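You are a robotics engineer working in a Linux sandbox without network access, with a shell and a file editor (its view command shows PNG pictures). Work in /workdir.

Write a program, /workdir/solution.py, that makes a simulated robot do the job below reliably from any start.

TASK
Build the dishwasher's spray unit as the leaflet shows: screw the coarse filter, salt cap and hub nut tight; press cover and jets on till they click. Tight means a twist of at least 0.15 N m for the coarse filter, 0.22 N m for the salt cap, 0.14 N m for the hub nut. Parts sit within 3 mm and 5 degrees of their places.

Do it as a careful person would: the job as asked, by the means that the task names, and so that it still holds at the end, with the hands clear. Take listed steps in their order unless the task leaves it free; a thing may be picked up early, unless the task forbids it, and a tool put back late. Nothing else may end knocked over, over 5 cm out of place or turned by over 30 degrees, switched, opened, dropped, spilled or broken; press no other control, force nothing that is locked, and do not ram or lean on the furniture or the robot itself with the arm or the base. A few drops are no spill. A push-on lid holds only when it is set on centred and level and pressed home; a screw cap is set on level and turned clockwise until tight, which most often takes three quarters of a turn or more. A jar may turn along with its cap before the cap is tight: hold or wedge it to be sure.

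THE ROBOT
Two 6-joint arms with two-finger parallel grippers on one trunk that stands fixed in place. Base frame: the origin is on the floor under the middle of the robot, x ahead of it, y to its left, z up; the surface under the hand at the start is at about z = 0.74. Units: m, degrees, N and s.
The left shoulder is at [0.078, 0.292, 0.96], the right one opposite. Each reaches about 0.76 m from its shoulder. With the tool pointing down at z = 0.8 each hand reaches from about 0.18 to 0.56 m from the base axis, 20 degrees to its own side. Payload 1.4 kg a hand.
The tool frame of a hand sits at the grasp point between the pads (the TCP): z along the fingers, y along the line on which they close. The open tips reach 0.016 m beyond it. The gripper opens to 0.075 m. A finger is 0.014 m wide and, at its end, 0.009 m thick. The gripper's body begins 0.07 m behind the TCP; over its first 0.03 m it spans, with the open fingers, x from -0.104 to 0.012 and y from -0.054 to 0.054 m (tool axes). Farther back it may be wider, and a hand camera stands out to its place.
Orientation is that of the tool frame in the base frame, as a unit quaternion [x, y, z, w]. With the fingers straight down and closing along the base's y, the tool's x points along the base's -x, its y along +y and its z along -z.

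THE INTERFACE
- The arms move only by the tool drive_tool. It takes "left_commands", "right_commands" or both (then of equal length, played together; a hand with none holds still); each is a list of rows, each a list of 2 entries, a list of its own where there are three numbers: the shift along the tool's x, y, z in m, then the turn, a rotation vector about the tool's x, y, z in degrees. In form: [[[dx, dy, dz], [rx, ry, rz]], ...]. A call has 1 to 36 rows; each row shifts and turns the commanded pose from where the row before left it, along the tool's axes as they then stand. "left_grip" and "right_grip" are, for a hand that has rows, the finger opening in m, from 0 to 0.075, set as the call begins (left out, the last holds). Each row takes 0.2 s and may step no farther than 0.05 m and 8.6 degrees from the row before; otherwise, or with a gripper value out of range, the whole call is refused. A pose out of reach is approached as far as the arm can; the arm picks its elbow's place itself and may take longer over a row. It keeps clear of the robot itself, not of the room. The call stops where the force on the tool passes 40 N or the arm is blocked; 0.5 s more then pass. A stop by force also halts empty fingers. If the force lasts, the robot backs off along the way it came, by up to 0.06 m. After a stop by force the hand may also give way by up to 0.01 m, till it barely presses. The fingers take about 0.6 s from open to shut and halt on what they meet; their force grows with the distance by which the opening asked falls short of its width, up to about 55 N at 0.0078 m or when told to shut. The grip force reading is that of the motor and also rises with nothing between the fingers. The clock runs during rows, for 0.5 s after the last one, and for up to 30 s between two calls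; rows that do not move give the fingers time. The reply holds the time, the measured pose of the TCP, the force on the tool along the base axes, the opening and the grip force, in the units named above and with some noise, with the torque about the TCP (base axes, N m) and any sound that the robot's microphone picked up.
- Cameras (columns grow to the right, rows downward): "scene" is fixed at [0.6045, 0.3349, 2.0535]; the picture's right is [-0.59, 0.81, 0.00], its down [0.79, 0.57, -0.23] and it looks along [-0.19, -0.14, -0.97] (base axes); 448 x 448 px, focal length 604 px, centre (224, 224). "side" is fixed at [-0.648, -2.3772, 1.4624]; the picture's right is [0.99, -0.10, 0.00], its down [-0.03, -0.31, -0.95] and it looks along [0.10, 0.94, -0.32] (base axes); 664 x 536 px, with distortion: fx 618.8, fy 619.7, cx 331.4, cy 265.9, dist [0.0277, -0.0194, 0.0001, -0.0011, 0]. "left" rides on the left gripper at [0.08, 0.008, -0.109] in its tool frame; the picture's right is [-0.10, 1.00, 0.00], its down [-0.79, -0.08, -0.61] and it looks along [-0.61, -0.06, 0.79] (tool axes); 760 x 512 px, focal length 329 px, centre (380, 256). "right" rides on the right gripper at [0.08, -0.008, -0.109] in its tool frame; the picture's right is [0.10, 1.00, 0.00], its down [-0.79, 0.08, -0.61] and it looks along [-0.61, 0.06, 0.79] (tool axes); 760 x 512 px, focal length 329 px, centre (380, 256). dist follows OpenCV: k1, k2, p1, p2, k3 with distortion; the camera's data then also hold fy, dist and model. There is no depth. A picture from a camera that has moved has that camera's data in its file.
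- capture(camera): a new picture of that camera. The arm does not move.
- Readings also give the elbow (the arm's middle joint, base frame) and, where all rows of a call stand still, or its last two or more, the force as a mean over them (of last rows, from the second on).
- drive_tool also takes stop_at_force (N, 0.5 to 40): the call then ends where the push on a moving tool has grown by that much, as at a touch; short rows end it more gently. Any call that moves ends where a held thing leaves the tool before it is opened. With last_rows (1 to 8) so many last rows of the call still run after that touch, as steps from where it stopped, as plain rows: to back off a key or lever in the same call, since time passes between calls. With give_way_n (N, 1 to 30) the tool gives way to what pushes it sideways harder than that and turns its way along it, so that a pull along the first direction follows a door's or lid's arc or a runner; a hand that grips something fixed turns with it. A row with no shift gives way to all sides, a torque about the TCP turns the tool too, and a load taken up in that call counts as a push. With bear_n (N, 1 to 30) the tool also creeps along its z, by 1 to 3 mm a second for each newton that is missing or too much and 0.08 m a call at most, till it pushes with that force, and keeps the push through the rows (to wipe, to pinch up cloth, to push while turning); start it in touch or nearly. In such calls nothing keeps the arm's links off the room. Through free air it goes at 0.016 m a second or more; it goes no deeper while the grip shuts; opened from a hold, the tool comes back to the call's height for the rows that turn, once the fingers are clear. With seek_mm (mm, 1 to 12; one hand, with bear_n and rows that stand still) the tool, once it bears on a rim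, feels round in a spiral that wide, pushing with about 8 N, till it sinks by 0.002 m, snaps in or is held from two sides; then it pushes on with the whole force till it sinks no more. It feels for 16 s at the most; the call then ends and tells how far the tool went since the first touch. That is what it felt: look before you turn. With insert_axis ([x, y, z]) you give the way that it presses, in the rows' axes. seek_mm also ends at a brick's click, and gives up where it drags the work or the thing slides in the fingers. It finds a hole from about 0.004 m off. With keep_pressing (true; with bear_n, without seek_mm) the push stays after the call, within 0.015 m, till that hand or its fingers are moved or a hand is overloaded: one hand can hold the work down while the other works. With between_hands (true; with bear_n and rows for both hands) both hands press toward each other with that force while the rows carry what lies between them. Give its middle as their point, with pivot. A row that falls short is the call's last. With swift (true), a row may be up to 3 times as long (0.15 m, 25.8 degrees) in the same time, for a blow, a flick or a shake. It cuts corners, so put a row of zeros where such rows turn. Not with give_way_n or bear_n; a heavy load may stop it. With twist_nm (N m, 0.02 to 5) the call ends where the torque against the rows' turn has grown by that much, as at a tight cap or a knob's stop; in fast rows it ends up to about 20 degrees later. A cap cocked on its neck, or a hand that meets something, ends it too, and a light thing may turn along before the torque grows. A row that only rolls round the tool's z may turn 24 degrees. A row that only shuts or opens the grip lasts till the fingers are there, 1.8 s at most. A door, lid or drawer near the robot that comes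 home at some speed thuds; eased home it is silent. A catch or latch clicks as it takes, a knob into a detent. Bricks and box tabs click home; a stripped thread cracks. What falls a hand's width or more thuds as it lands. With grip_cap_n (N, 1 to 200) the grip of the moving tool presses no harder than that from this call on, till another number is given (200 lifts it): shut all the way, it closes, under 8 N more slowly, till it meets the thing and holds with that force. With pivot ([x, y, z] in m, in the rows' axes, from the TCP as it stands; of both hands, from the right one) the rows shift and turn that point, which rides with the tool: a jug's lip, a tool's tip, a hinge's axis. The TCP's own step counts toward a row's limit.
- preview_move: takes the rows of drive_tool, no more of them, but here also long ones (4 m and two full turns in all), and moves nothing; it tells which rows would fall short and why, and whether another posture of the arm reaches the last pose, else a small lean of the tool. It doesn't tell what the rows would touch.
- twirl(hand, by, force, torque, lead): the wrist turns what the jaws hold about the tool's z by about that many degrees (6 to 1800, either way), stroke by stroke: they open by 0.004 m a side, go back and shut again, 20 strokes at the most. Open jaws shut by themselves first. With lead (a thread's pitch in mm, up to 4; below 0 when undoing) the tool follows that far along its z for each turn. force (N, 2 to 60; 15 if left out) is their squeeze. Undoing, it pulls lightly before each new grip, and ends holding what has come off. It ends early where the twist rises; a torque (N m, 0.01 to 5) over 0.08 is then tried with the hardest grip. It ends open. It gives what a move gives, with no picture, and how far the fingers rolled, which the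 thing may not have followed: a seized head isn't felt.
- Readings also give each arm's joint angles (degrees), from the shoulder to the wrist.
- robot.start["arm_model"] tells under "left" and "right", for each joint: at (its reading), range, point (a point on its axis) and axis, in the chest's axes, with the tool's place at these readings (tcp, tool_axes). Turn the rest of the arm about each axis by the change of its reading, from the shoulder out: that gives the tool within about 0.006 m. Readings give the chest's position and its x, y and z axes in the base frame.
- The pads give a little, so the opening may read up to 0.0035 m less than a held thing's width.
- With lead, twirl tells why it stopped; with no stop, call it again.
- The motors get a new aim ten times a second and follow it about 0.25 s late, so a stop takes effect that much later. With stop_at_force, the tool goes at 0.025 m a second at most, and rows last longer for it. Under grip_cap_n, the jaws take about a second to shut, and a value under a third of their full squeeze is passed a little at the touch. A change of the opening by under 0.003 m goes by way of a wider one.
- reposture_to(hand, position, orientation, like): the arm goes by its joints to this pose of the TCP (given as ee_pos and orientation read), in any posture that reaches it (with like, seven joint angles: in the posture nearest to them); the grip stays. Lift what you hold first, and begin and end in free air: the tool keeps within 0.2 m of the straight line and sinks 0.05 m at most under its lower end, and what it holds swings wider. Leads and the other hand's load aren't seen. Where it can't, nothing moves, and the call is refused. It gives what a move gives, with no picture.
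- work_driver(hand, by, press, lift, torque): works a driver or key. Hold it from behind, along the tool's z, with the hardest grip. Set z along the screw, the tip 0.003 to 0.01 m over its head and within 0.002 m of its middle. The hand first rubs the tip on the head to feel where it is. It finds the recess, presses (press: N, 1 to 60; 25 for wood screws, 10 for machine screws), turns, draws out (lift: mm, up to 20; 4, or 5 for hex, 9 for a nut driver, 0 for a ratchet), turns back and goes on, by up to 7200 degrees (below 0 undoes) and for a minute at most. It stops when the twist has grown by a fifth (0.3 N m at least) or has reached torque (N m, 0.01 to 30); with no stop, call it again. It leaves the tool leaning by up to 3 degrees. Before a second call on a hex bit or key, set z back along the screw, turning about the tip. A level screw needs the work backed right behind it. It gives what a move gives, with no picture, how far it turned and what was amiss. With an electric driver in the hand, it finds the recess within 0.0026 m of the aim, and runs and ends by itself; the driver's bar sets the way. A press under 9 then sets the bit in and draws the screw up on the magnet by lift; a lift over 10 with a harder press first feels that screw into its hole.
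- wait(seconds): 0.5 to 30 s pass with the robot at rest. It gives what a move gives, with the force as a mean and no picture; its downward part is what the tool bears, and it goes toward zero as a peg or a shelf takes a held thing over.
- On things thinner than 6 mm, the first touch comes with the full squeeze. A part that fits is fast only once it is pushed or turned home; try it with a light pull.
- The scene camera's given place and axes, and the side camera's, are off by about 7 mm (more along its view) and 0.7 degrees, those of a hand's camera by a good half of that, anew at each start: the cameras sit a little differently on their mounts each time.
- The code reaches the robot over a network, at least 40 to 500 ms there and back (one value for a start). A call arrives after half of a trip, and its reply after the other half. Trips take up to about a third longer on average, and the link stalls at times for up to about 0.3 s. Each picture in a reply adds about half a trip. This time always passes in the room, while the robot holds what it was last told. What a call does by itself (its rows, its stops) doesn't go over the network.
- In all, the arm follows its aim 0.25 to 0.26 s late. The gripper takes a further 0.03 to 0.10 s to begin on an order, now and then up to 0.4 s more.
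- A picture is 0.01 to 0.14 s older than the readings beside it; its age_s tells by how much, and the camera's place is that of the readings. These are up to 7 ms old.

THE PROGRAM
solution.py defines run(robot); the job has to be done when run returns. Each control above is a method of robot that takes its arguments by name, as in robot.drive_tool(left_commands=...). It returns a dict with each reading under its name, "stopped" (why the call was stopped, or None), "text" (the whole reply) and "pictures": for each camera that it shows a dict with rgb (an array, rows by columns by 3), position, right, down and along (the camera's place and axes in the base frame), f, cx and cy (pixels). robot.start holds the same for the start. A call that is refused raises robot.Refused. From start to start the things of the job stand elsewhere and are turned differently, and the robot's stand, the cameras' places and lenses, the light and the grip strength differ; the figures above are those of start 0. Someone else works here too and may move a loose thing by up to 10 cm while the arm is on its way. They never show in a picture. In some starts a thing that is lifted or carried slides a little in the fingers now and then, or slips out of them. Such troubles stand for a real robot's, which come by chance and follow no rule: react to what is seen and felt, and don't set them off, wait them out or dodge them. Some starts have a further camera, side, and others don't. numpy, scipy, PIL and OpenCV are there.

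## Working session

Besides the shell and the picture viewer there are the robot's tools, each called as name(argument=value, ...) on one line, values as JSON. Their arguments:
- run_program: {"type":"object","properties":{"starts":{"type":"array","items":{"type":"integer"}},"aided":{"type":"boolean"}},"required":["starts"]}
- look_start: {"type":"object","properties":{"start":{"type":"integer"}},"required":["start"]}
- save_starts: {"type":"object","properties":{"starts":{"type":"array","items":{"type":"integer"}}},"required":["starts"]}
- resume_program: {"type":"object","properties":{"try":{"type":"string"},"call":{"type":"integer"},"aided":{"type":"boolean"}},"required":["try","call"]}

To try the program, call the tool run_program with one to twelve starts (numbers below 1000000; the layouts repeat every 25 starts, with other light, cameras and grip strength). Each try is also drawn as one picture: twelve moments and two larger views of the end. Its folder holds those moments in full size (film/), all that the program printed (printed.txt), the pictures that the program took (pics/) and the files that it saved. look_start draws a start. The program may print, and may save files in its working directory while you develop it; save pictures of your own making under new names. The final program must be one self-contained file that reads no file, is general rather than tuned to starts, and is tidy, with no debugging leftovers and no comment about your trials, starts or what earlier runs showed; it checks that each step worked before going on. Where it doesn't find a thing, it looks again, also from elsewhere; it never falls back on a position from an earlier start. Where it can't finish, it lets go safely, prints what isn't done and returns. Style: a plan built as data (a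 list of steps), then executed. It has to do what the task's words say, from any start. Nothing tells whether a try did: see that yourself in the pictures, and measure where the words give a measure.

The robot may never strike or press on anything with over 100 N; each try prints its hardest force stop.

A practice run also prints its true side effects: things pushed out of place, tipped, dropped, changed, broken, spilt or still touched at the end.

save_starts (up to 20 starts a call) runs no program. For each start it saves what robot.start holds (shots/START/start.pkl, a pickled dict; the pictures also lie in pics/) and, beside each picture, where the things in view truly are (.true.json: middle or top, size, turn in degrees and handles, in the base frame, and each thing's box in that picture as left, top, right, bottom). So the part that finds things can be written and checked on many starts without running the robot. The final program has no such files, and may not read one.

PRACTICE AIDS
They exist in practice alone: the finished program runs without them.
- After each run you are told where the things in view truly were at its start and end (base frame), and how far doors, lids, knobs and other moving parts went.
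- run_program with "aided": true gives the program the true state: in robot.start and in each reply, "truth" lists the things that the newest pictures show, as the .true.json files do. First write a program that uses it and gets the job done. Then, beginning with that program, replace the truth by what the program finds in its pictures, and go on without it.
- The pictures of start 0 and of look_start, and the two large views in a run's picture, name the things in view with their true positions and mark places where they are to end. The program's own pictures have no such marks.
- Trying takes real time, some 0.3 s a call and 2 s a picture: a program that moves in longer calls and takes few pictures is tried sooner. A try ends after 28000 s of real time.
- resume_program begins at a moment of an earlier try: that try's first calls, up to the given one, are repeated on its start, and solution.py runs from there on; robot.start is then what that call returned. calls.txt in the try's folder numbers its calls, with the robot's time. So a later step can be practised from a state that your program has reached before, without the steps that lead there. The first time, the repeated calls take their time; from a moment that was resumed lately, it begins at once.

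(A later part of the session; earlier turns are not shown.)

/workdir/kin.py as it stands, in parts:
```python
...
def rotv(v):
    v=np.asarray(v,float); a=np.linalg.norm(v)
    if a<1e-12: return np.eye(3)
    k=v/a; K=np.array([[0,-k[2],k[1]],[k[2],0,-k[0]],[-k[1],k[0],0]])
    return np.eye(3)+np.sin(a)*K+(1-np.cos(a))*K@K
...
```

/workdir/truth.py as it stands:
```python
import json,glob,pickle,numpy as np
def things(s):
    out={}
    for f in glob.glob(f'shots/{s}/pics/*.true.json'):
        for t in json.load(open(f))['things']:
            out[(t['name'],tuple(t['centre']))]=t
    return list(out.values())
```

View /workdir/tmp/a.png

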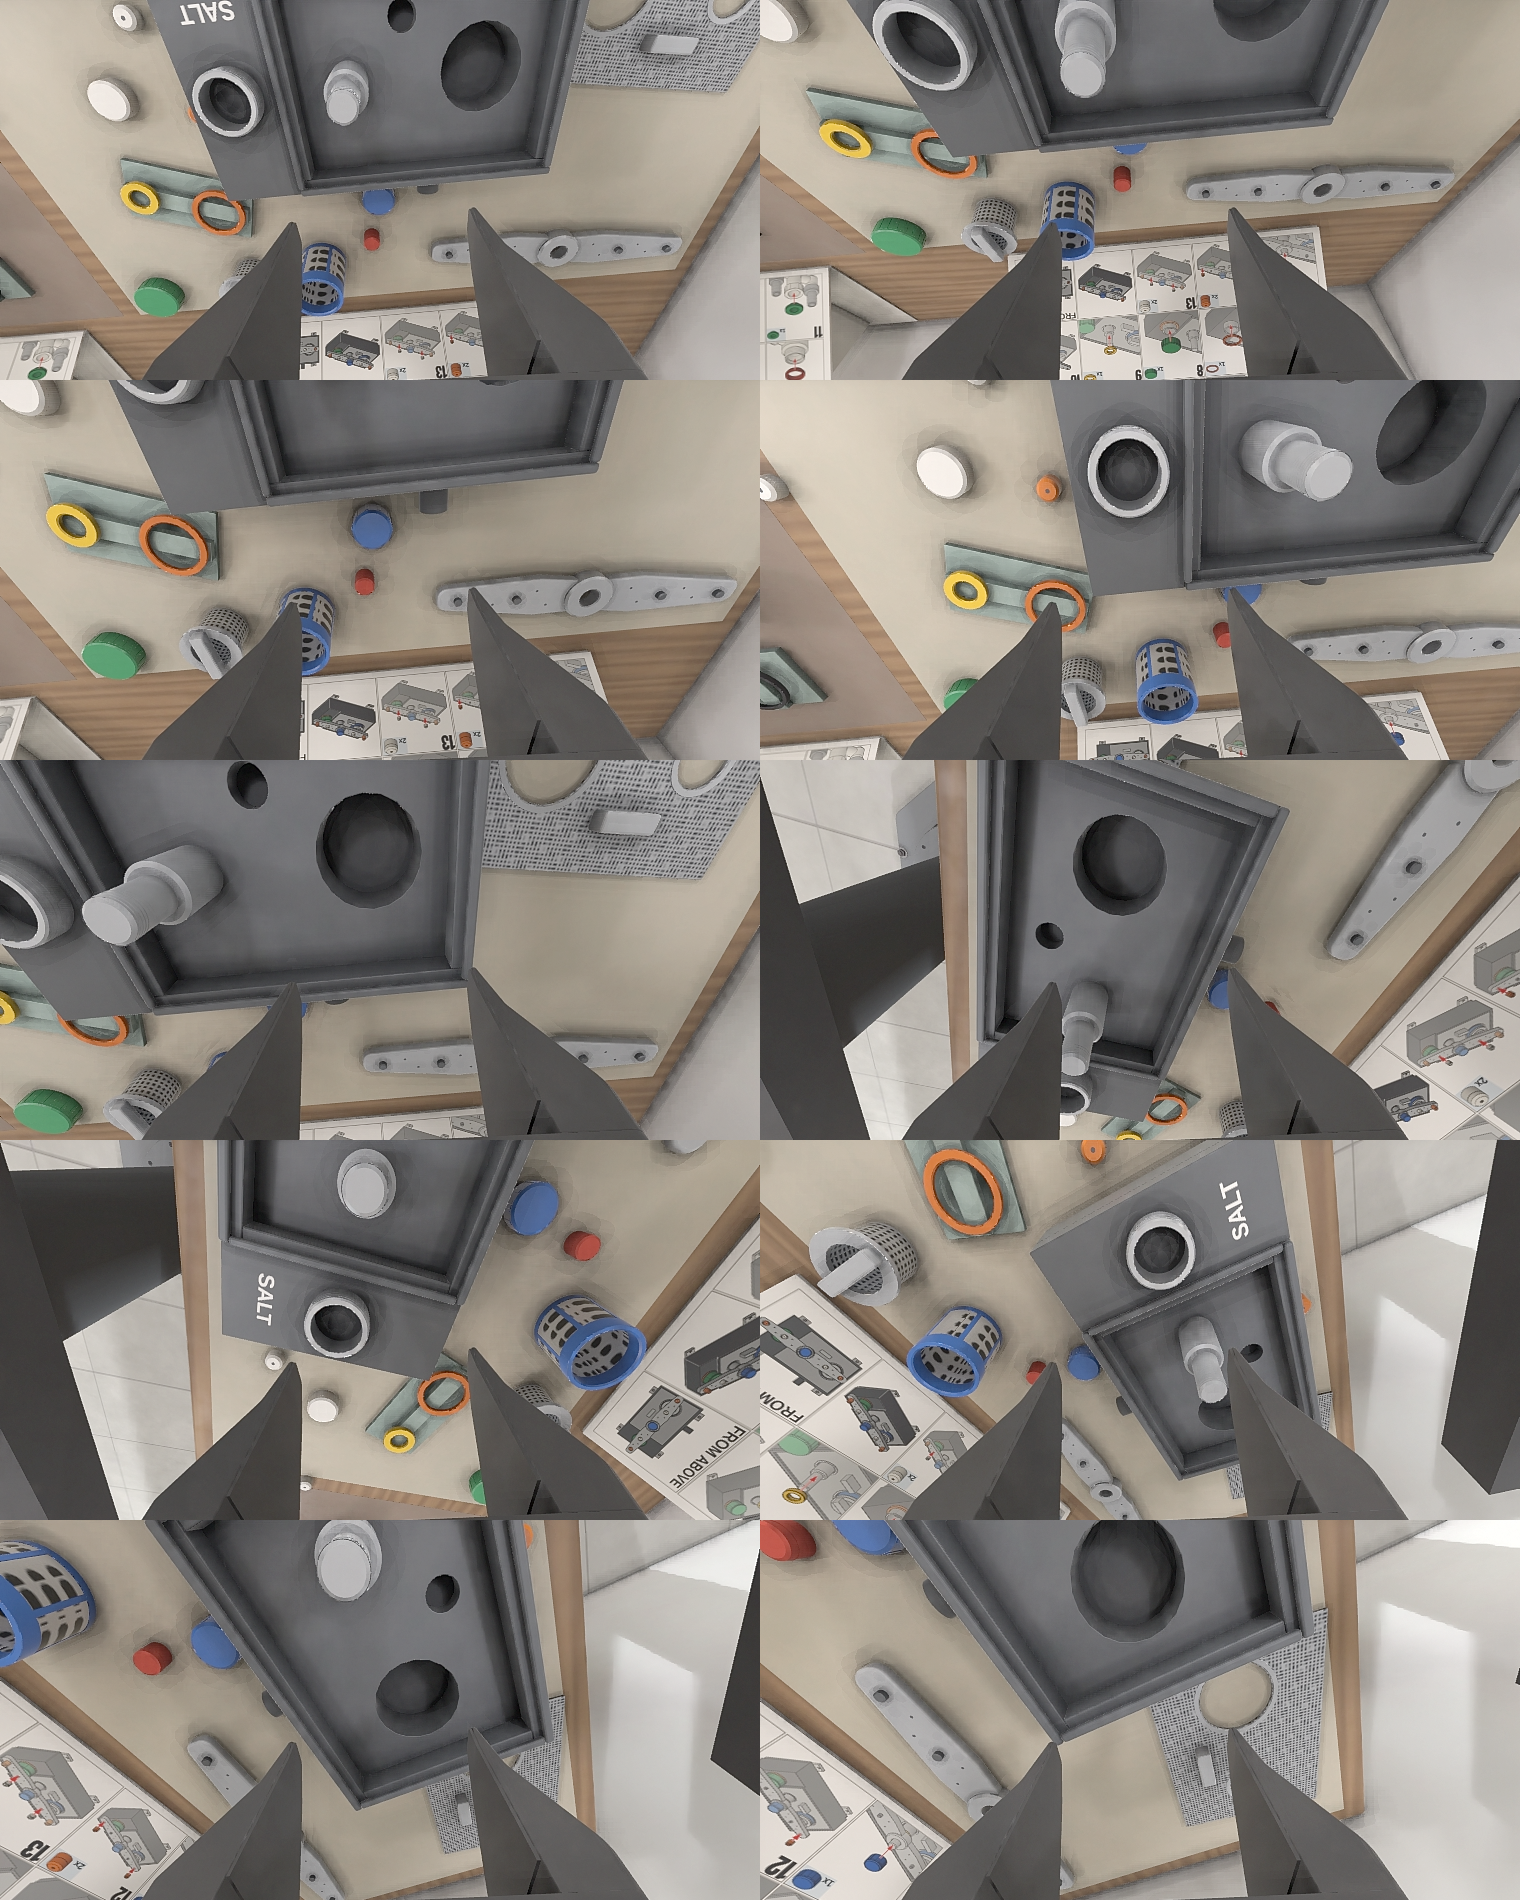

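View /workdir/tmp/b.png

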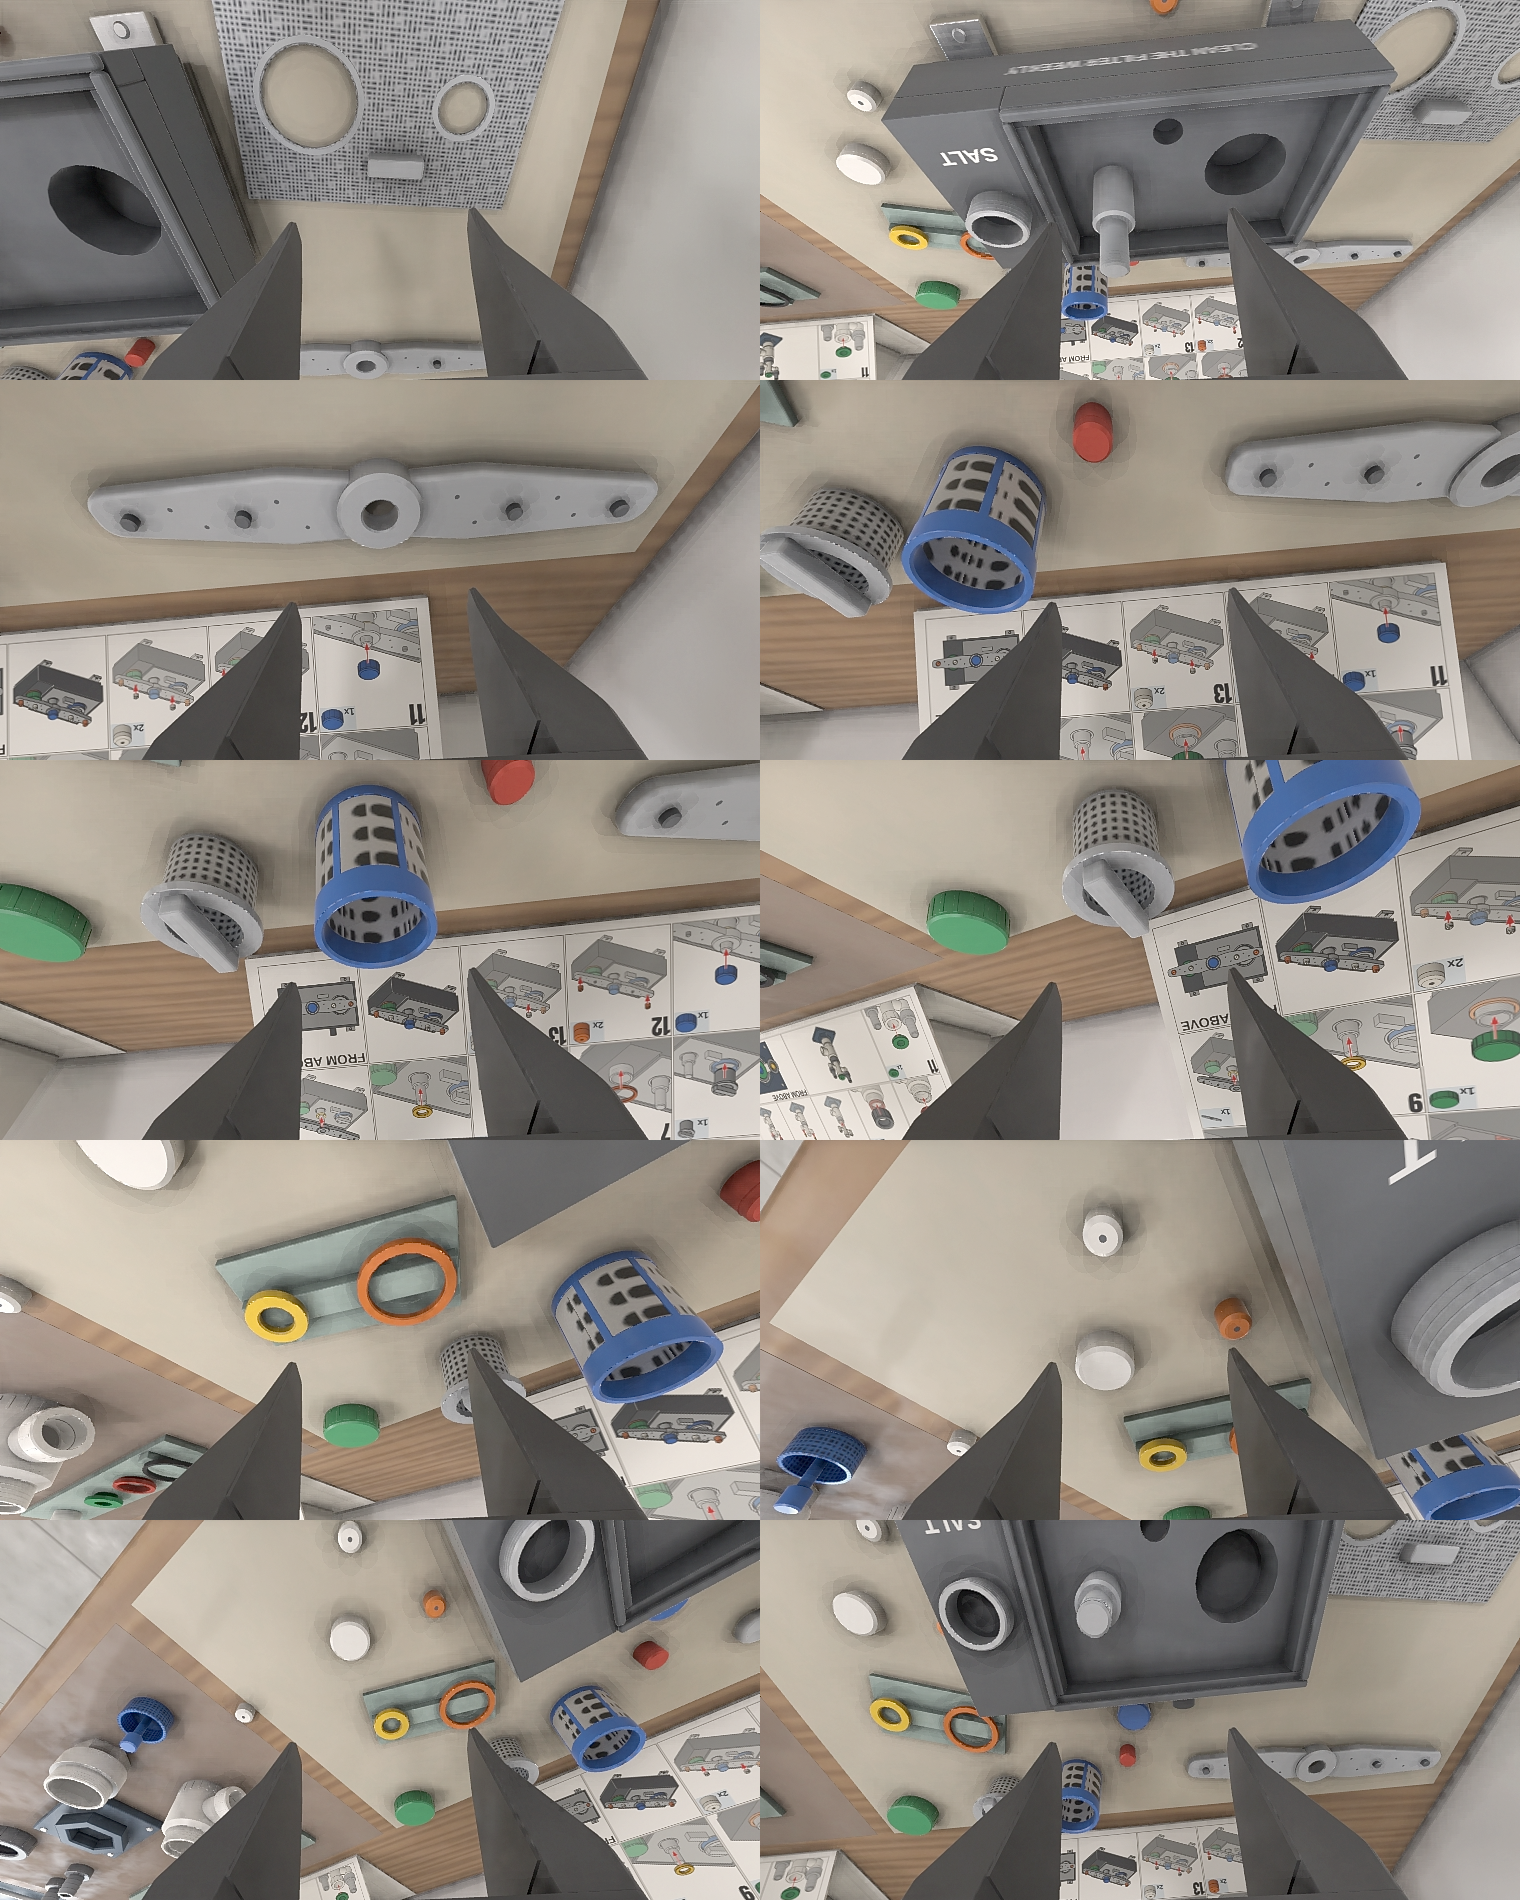

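```bash
cd /workdir; cat > ov.py <<'EOF'
import cv2, numpy as np,glob,pickle,sys
from truth import things
st,log=pickle.load(open('runs/006_start0/log.pkl','rb'))
P=[l for l in log if l['kind']=='pic']
T=things(0)
def proj(pic,X):
    R=np.array([pic['right'],pic['down'],pic['along']]); c=(np.atleast_2d(X)-pic['position'])@R.T
    return c[:,:2]/c[:,2:]*pic['f']+[pic['cx'],pic['cy']],c[:,2]
out=[]
for i in [0,5,7,12,17,18]:
    im=P[i]['pic']['rgb'][:,:,::-1].copy()
    for t in T:
        a=np.linspace(0,2*np.pi,40); r=min(t['size'][:2])/2
        u,z=proj(P[i]['pic'],np.c_[t['centre'][0]+r*np.cos(a),t['centre'][1]+r*np.sin(a),0*a+t['foot_top_z'][1]])
        if z.min()>0.02: cv2.polylines(im,[np.int32(u*16)],True,(255,0,255),1,cv2.LINE_AA,4)
    out.append(im[:380])
print(P[0]['truth'])
cv2.imwrite('tmp/a.png',np.vstack([np.hstack(out[i*2:i*2+2]) for i in range(3)]))
EOF
python3 ov.py
```

```text
[{'name': 'drain valve', 'centre': [0.528, 0.185, 0.751], 'size': [0.018, 0.018, 0.022], 'yaw': -108.0, 'tilt': 0, 'foot_top_z': [0.74, 0.762]}, {'name': 'mesh plate', 'centre': [0.327, 0.44, 0.749], 'size': [0.186, 0.136, 0.019], 'yaw': 82.0, 'tilt': 0, 'foot_top_z': [0.74, 0.759]}, {'name': 'fine filter', 'centre': [0.561, 0.122, 0.773], 'size': [0.056, 0.056, 0.066], 'yaw': -91.0, 'tilt': 0, 'foot_top_z': [0.74, 0.806]}, {'name': 'salt seal', 'centre': [0.475, 0.031, 0.756], 'size': [0.052, 0.052, 0.005], 'yaw': -110.0, 'tilt': 0, 'foot_top_z': [0.754, 0.759]}, {'name': 'bearing washer', 'centre': [0.45, -0.039, 0.757], 'size': [0.034, 0.034, 0.006], 'yaw': -110.0, 'tilt': 0, 'foot_top_z': [0.754, 0.76]}, {'name': 'spray arm', 'centre': [0.567, 0.403, 0.749], 'size': [0.3, 0.046, 0.018], 'yaw': -94.0, 'tilt': 0, 'foot_top_z': [0.74, 0.758]}, {'name': 'pump cover', 'centre':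 [0.362, -0.021, 0.748], 'size': [0.032, 0.032, 0.016], 'yaw': 89.0, 'tilt': 0, 'foot_top_z': [0.74, 0.756]}, {'name': 'coarse filter', 'centre': [0.568, 0.035, 0.768], 'size': [0.056, 0.056, 0.056], 'yaw': -178.0, 'tilt': 0, 'foot_top_z': [0.74, 0.796]}, {'name': 'salt cap', 'centre': [0.589, -0.092, 0.75], 'size': [0.052, 0.052, 0.02], 'yaw': -110.0, 'tilt': 0, 'foot_top_z': [0.74, 0.76]}, {'name': 'hub nut', 'centre': [0.478, 0.197, 0.749], 'size': [0.033, 0.033, 0.018], 'yaw': 10.0, 'tilt': 0, 'foot_top_z': [0.74, 0.758]}, {'name': 'orange jet', 'centre': [0.267, 0.227, 0.748], 'size': [0.016, 0.016, 0.016], 'yaw': 7.0, 'tilt': 0, 'foot_top_z': [0.74, 0.756]}, {'name': 'orange jet', 'centre': [0.379, 0.048, 0.748], 'size': [0.016, 0.016, 0.016], 'yaw': 151.0, 'tilt': 0, 'foot_top_z': [0.74, 0.756]}, {'name': 'white jet', 'centre': [0.361, -0.149, 0.746], 'size': [0.016, 0.016, 0.013], 'yaw': -124.0, 'tilt': 0, 'foot_top_z': [0.74, 0.753]}, {'name': 'white jet', 'centre': [0.309, 0.021, 0.746], 'size': [0.016, 0.016, 0.013], 'yaw': -19.0, 'tilt': 0, 'foot_top_z': [0.74, 0.753]}, {'name': 'crumb catcher', 'centre': [0.31, -0.225, 0.765], 'size': [0.04, 0.04, 0.05], 'yaw': -90.0, 'tilt': 0, 'foot_top_z': [0.74, 0.79]}, {'name': 'trap bottom', 'centre': [0.31, -0.315, 0.768], 'size': [0.056, 0.056, 0.056], 'yaw': -78.0, 'tilt': 0, 'foot_top_z': [0.74, 0.796]}]
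```

View /workdir/tmp/a.png

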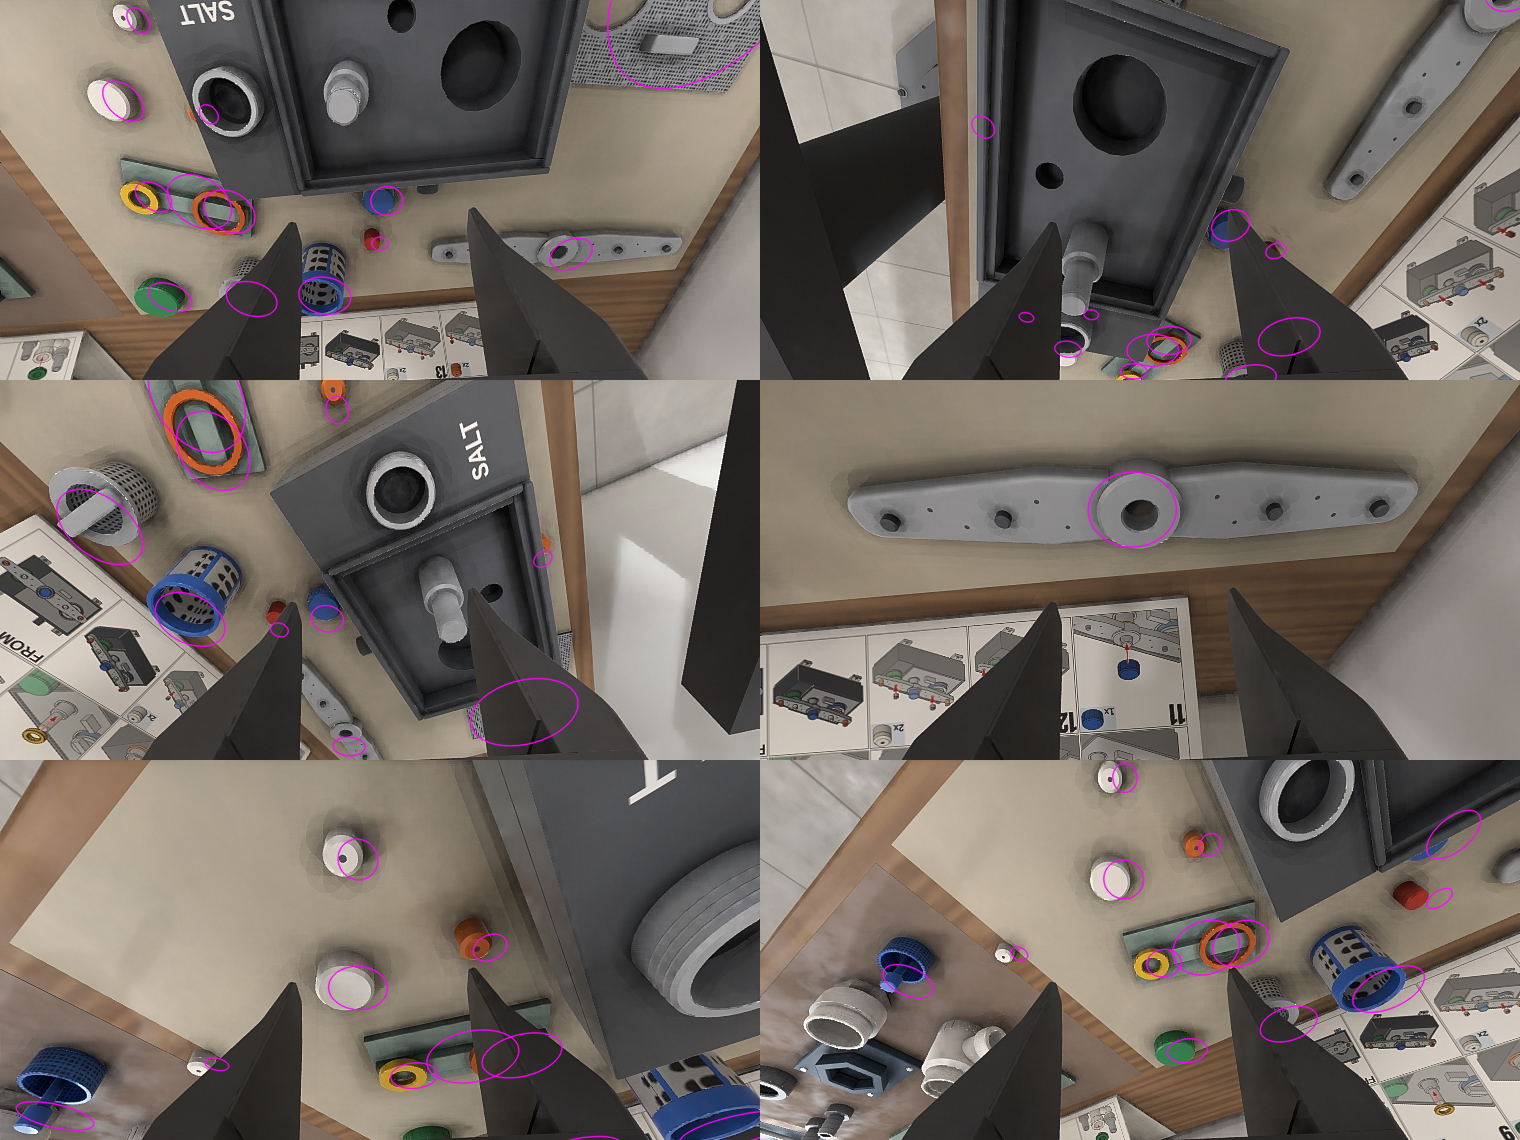

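```bash
cd /workdir; cat > ba0.py <<'EOF'
import cv2, numpy as np,pickle
from scipy.optimize import least_squares
from kin import *
np.set_printoptions(precision=4,suppress=True,linewidth=200)
st,log=pickle.load(open('runs/006_start0/log.pkl','rb'))
P=[l for l in log if l['kind']=='pic']
K=dict(wj=(.309,.021,.753),cover=(.362,-.021,.756),washer=(.45,-.039,.76),seal=(.475,.031,.759),cap=(.589,-.092,.76),nut=(.478,.197,.758),valve=(.528,.185,.762),hub=(.567,.403,.758),fine=(.561,.122,.806),oj=(.379,.048,.756),wj2=(.361,-.149,.753),oj2=(.267,.227,.756))
obs={0:dict(wj=(122,18),cover=(109,101),washer=(139,199),seal=(219,213),cap=(159,300),nut=(378,203),valve=(372,242),hub=(558,251),fine=(323,297),post=(342,106),neck=(225,103),drain=(402,15),sump=(481,66),c1=(549,172),c2=(230,200),c3=(297,195),peg1=(449,252),peg3=(619,251),peg4=(669,245)),
1:dict(washer=(844,140),cap=(898,240),valve=(1122,184),hub=(1323,188),fine=(1068,238),post=(1082,75),neck=(921,41),c1=(1332,124),c2=(963,156),c3=(1042,151),peg1=(1207,192),peg2=(1261,190),peg3=(1386,188),peg4=(1437,185)),
2:dict(washer=(72,527),seal=(173,546),cap=(112,660),nut=(372,529),valve=(365,585),hub=(589,596),c1=(598,472),c2=(175,514),c3=(265,505),peg1=(456,601),peg2=(516,601),peg3=(660,595),peg4=(719,587)),
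3:dict(cover=(941,474),oj=(1047,491),washer=(963,591),seal=(1055,607),fine=(1167,699),hub=(1431,645),post=(1328,475),neck=(1128,472),c1=(1492,560),c2=(1095,595),c3=(1185,589),peg2=(1362,643),peg3=(1503,637)),
4:dict(cap=(47,1115),post=(107,920),drain=(248,784),sump=(368,850),c1=(470,981),c3=(150,1014),peg1=(381,1061),peg2=(440,1063),peg3=(583,1057),peg4=(640,1050)),
5:dict(drain=(1050,935),sump=(1119,864),post=(1077,1063),c1=(1289,810),peg1=(1357,940),peg2=(1414,867),seal=(1167,1110),c3=(1162,1085),c5=(978,1041)),
6:dict(post=(363,1189),neck=(336,1327),nut=(535,1209),valve=(584,1247),fine=(595,1358),cover=(321,1409),wj=(273,1362),washer=(399,1441),seal=(444,1391),c3=(461,1303),c2=(434,1375),c4=(223,1333),c5=(220,1240)),
7:dict(seal=(962,1192),oj=(1092,1152),neck=(1160,1252),post=(1212,1388),fine=(944,1364),valve=(1036,1375),nut=(1082,1366),drain=(1252,1353),c2=(1030,1253),c3=(1083,1337),c5=(1290,1243),c1=(1180,1477),peg2=(1086,1464)),
8:dict(post=(345,1567),drain=(442,1593),sump=(417,1697),valve=(149,1660),c1=(360,1809),c6=(552,1741),peg1=(206,1759)),
9:dict(sump=(1128,1578),c1=(1056,1744),c6=(1312,1634),peg1=(881,1696),peg2=(939,1755),valve=(786,1532)),
11:dict(wj=(861,101),cover=(861,167),washer=(908,238),cap=(938,298),neck=(997,225),post=(1116,268),drain=(1168,131),sump=(1245,164),fine=(1085,310),c4=(883,120),c5=(1000,110),c6=(1396,70),peg3=(1355,257),peg4=(1397,252)),
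12:dict(hub=(379,511),peg1=(129,524),peg2=(243,521),peg3=(514,513),peg4=(621,508)),
13:dict(valve=(1092,441),fine=(968,572),peg1=(1267,478),peg2=(1375,475)),
16:dict(washer=(276,1319),seal=(407,1284),cap=(351,1430),fine=(656,1364),c2=(493,1247)),
17:dict(wj=(1102,1239),cover=(1106,1368),oj=(1237,1329),washer=(1162,1457),wj2=(960,1447),c2=(1373,1458)),
18:dict(wj=(349,1539),cover=(350,1642),oj=(435,1606),washer=(391,1726),seal=(468,1706),cap=(415,1811),wj2=(244,1716),valve=(653,1657),fine=(608,1746),c2=(520,1680),c3=(618,1630),neck=(550,1556)),
19:dict(cover=(857,1615),washer=(889,1716),seal=(972,1728),cap=(912,1819),valve=(1128,1758),hub=(1317,1766),post=(1093,1621),neck=(975,1615),sump=(1237,1575),c1=(1307,1685),c3=(1050,1709),peg1=(1206,1769),peg3=(1378,1765),peg4=(1429,1759))}
U=sorted({k for o in obs.values() for k in o if k not in K}); I=sorted(obs)
def cam(i,d):
    pic=P[i]['pic']; R=np.array([pic['right'],pic['down'],pic['along']]).T
    return rotv(d[3:])@R,pic['position']+d[:3]
def res(x):
    out=[]
    for n,i in enumerate(I):
        d=x[6*n:6*n+6]; R,p=cam(i,d); out+=list(d/[.01,.01,.01,.05,.05,.05])
        for k,u in obs[i].items():
            X=np.array(K[k]) if k in K else x[6*len(I)+3*U.index(k):][:3]
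            c=R.T@(X-p); out+=list(c[:2]/c[2]*329.3+[380,256]-np.array(u)%[760,380])
    return np.array(out)
x0=np.r_[np.zeros(6*len(I)),np.tile([.4,.2,.78],len(U))]
s=least_squares(res,x0,loss='soft_l1',x_scale=0.01); x=s.x
print(np.sqrt(np.mean(res(x)**2)))
for n,i in enumerate(I): print(i,x[6*n:6*n+3]*1000,np.degrees(x[6*n+3:6*n+6]))
for j,k in enumerate(U): print(k,x[6*len(I)+3*j:][:3])
pickle.dump({i:cam(i,x[6*n:6*n+6]) for n,i in enumerate(I)},open('tmp/cams0.pkl','wb'))
EOF
python3 ba0.py; python3 -c "
import cv2, numpy as np,glob,pickle
st,log=pickle.load(open('runs/006_start0/log.pkl','rb'))
ims=[l['pic']['rgb'][:,:,::-1] for l in log if l['kind']=='pic']
g=lambda i: cv2.resize(np.clip(255*(i/190)**0.8,0,255).astype('uint8'),None,fx=2.5,fy=2.5,interpolation=cv2.INTER_CUBIC)
cv2.imwrite('tmp/a.png',np.vstack([g(ims[11][:290,100:700]),g(ims[3][:260,160:760]),g(ims[10][:260,0:600])]))
"
```

```text
1.3235056328165962
0 [-0.8319 -3.2095  0.7372] [ 1.973  -0.3235  0.4355]
1 [-0.2419 -2.3385 -0.2289] [ 1.3915 -0.2428  1.3538]
2 [-2.1172 -6.0262 -0.2802] [ 2.1797 -0.9152  0.6271]
3 [-0.6439 -2.3817 -0.1704] [ 2.384  -1.0019  0.4832]
4 [ 0.8053 -4.5233  2.3203] [ 1.9866 -0.0955  0.3757]
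5 [-1.6456 -4.9087  6.7625] [2.6861 0.3672 0.7512]
6 [-2.5051 -3.206   6.8661] [ 2.5214 -0.8539  0.7917]
7 [-1.515  -1.9418 -3.3495] [ 2.7552 -1.0294  0.3084]
8 [ 1.5016 -0.9468 -3.111 ] [ 2.1256 -0.1911  0.4943]
9 [ 1.0904  9.6953 -0.4722] [-1.4839  0.0029  0.8278]
11 [ 2.3802 -1.0221  1.3042] [ 1.6644 -0.1293  1.2167]
12 [-3.939  -5.7431 -0.5399] [ 0.1635 -0.65    0.7843]
13 [ 6.5461 -4.4327  5.4381] [1.2608 2.4845 1.2955]
16 [ 0.0767  0.5195 -4.1413] [ 1.2998 -2.1239  0.242 ]
17 [ 1.4097  0.2948 -1.1976] [ 1.2359 -0.8061  1.1987]
18 [-3.5922 -4.3751 -1.0341] [ 2.6147 -1.748   1.0201]
19 [-0.8271 -3.423   1.2095] [ 1.8779 -0.3367  0.4515]
c1 [0.4329 0.3341 0.8221]
c2 [0.4361 0.0758 0.8127]
c3 [0.4318 0.1367 0.8232]
c4 [0.2857 0.0767 0.8165]
c5 [0.2854 0.1381 0.8197]
c6 [0.2869 0.3367 0.8171]
drain [0.3244 0.226  0.7965]
neck [0.3583 0.1069 0.8314]
peg1 [0.5572 0.2727 0.7589]
peg2 [0.5618 0.3312 0.7585]
peg3 [0.5713 0.4733 0.7616]
peg4 [0.5701 0.5275 0.763 ]
post [0.3585 0.1853 0.8723]
sump [0.3589 0.2806 0.7952]
```

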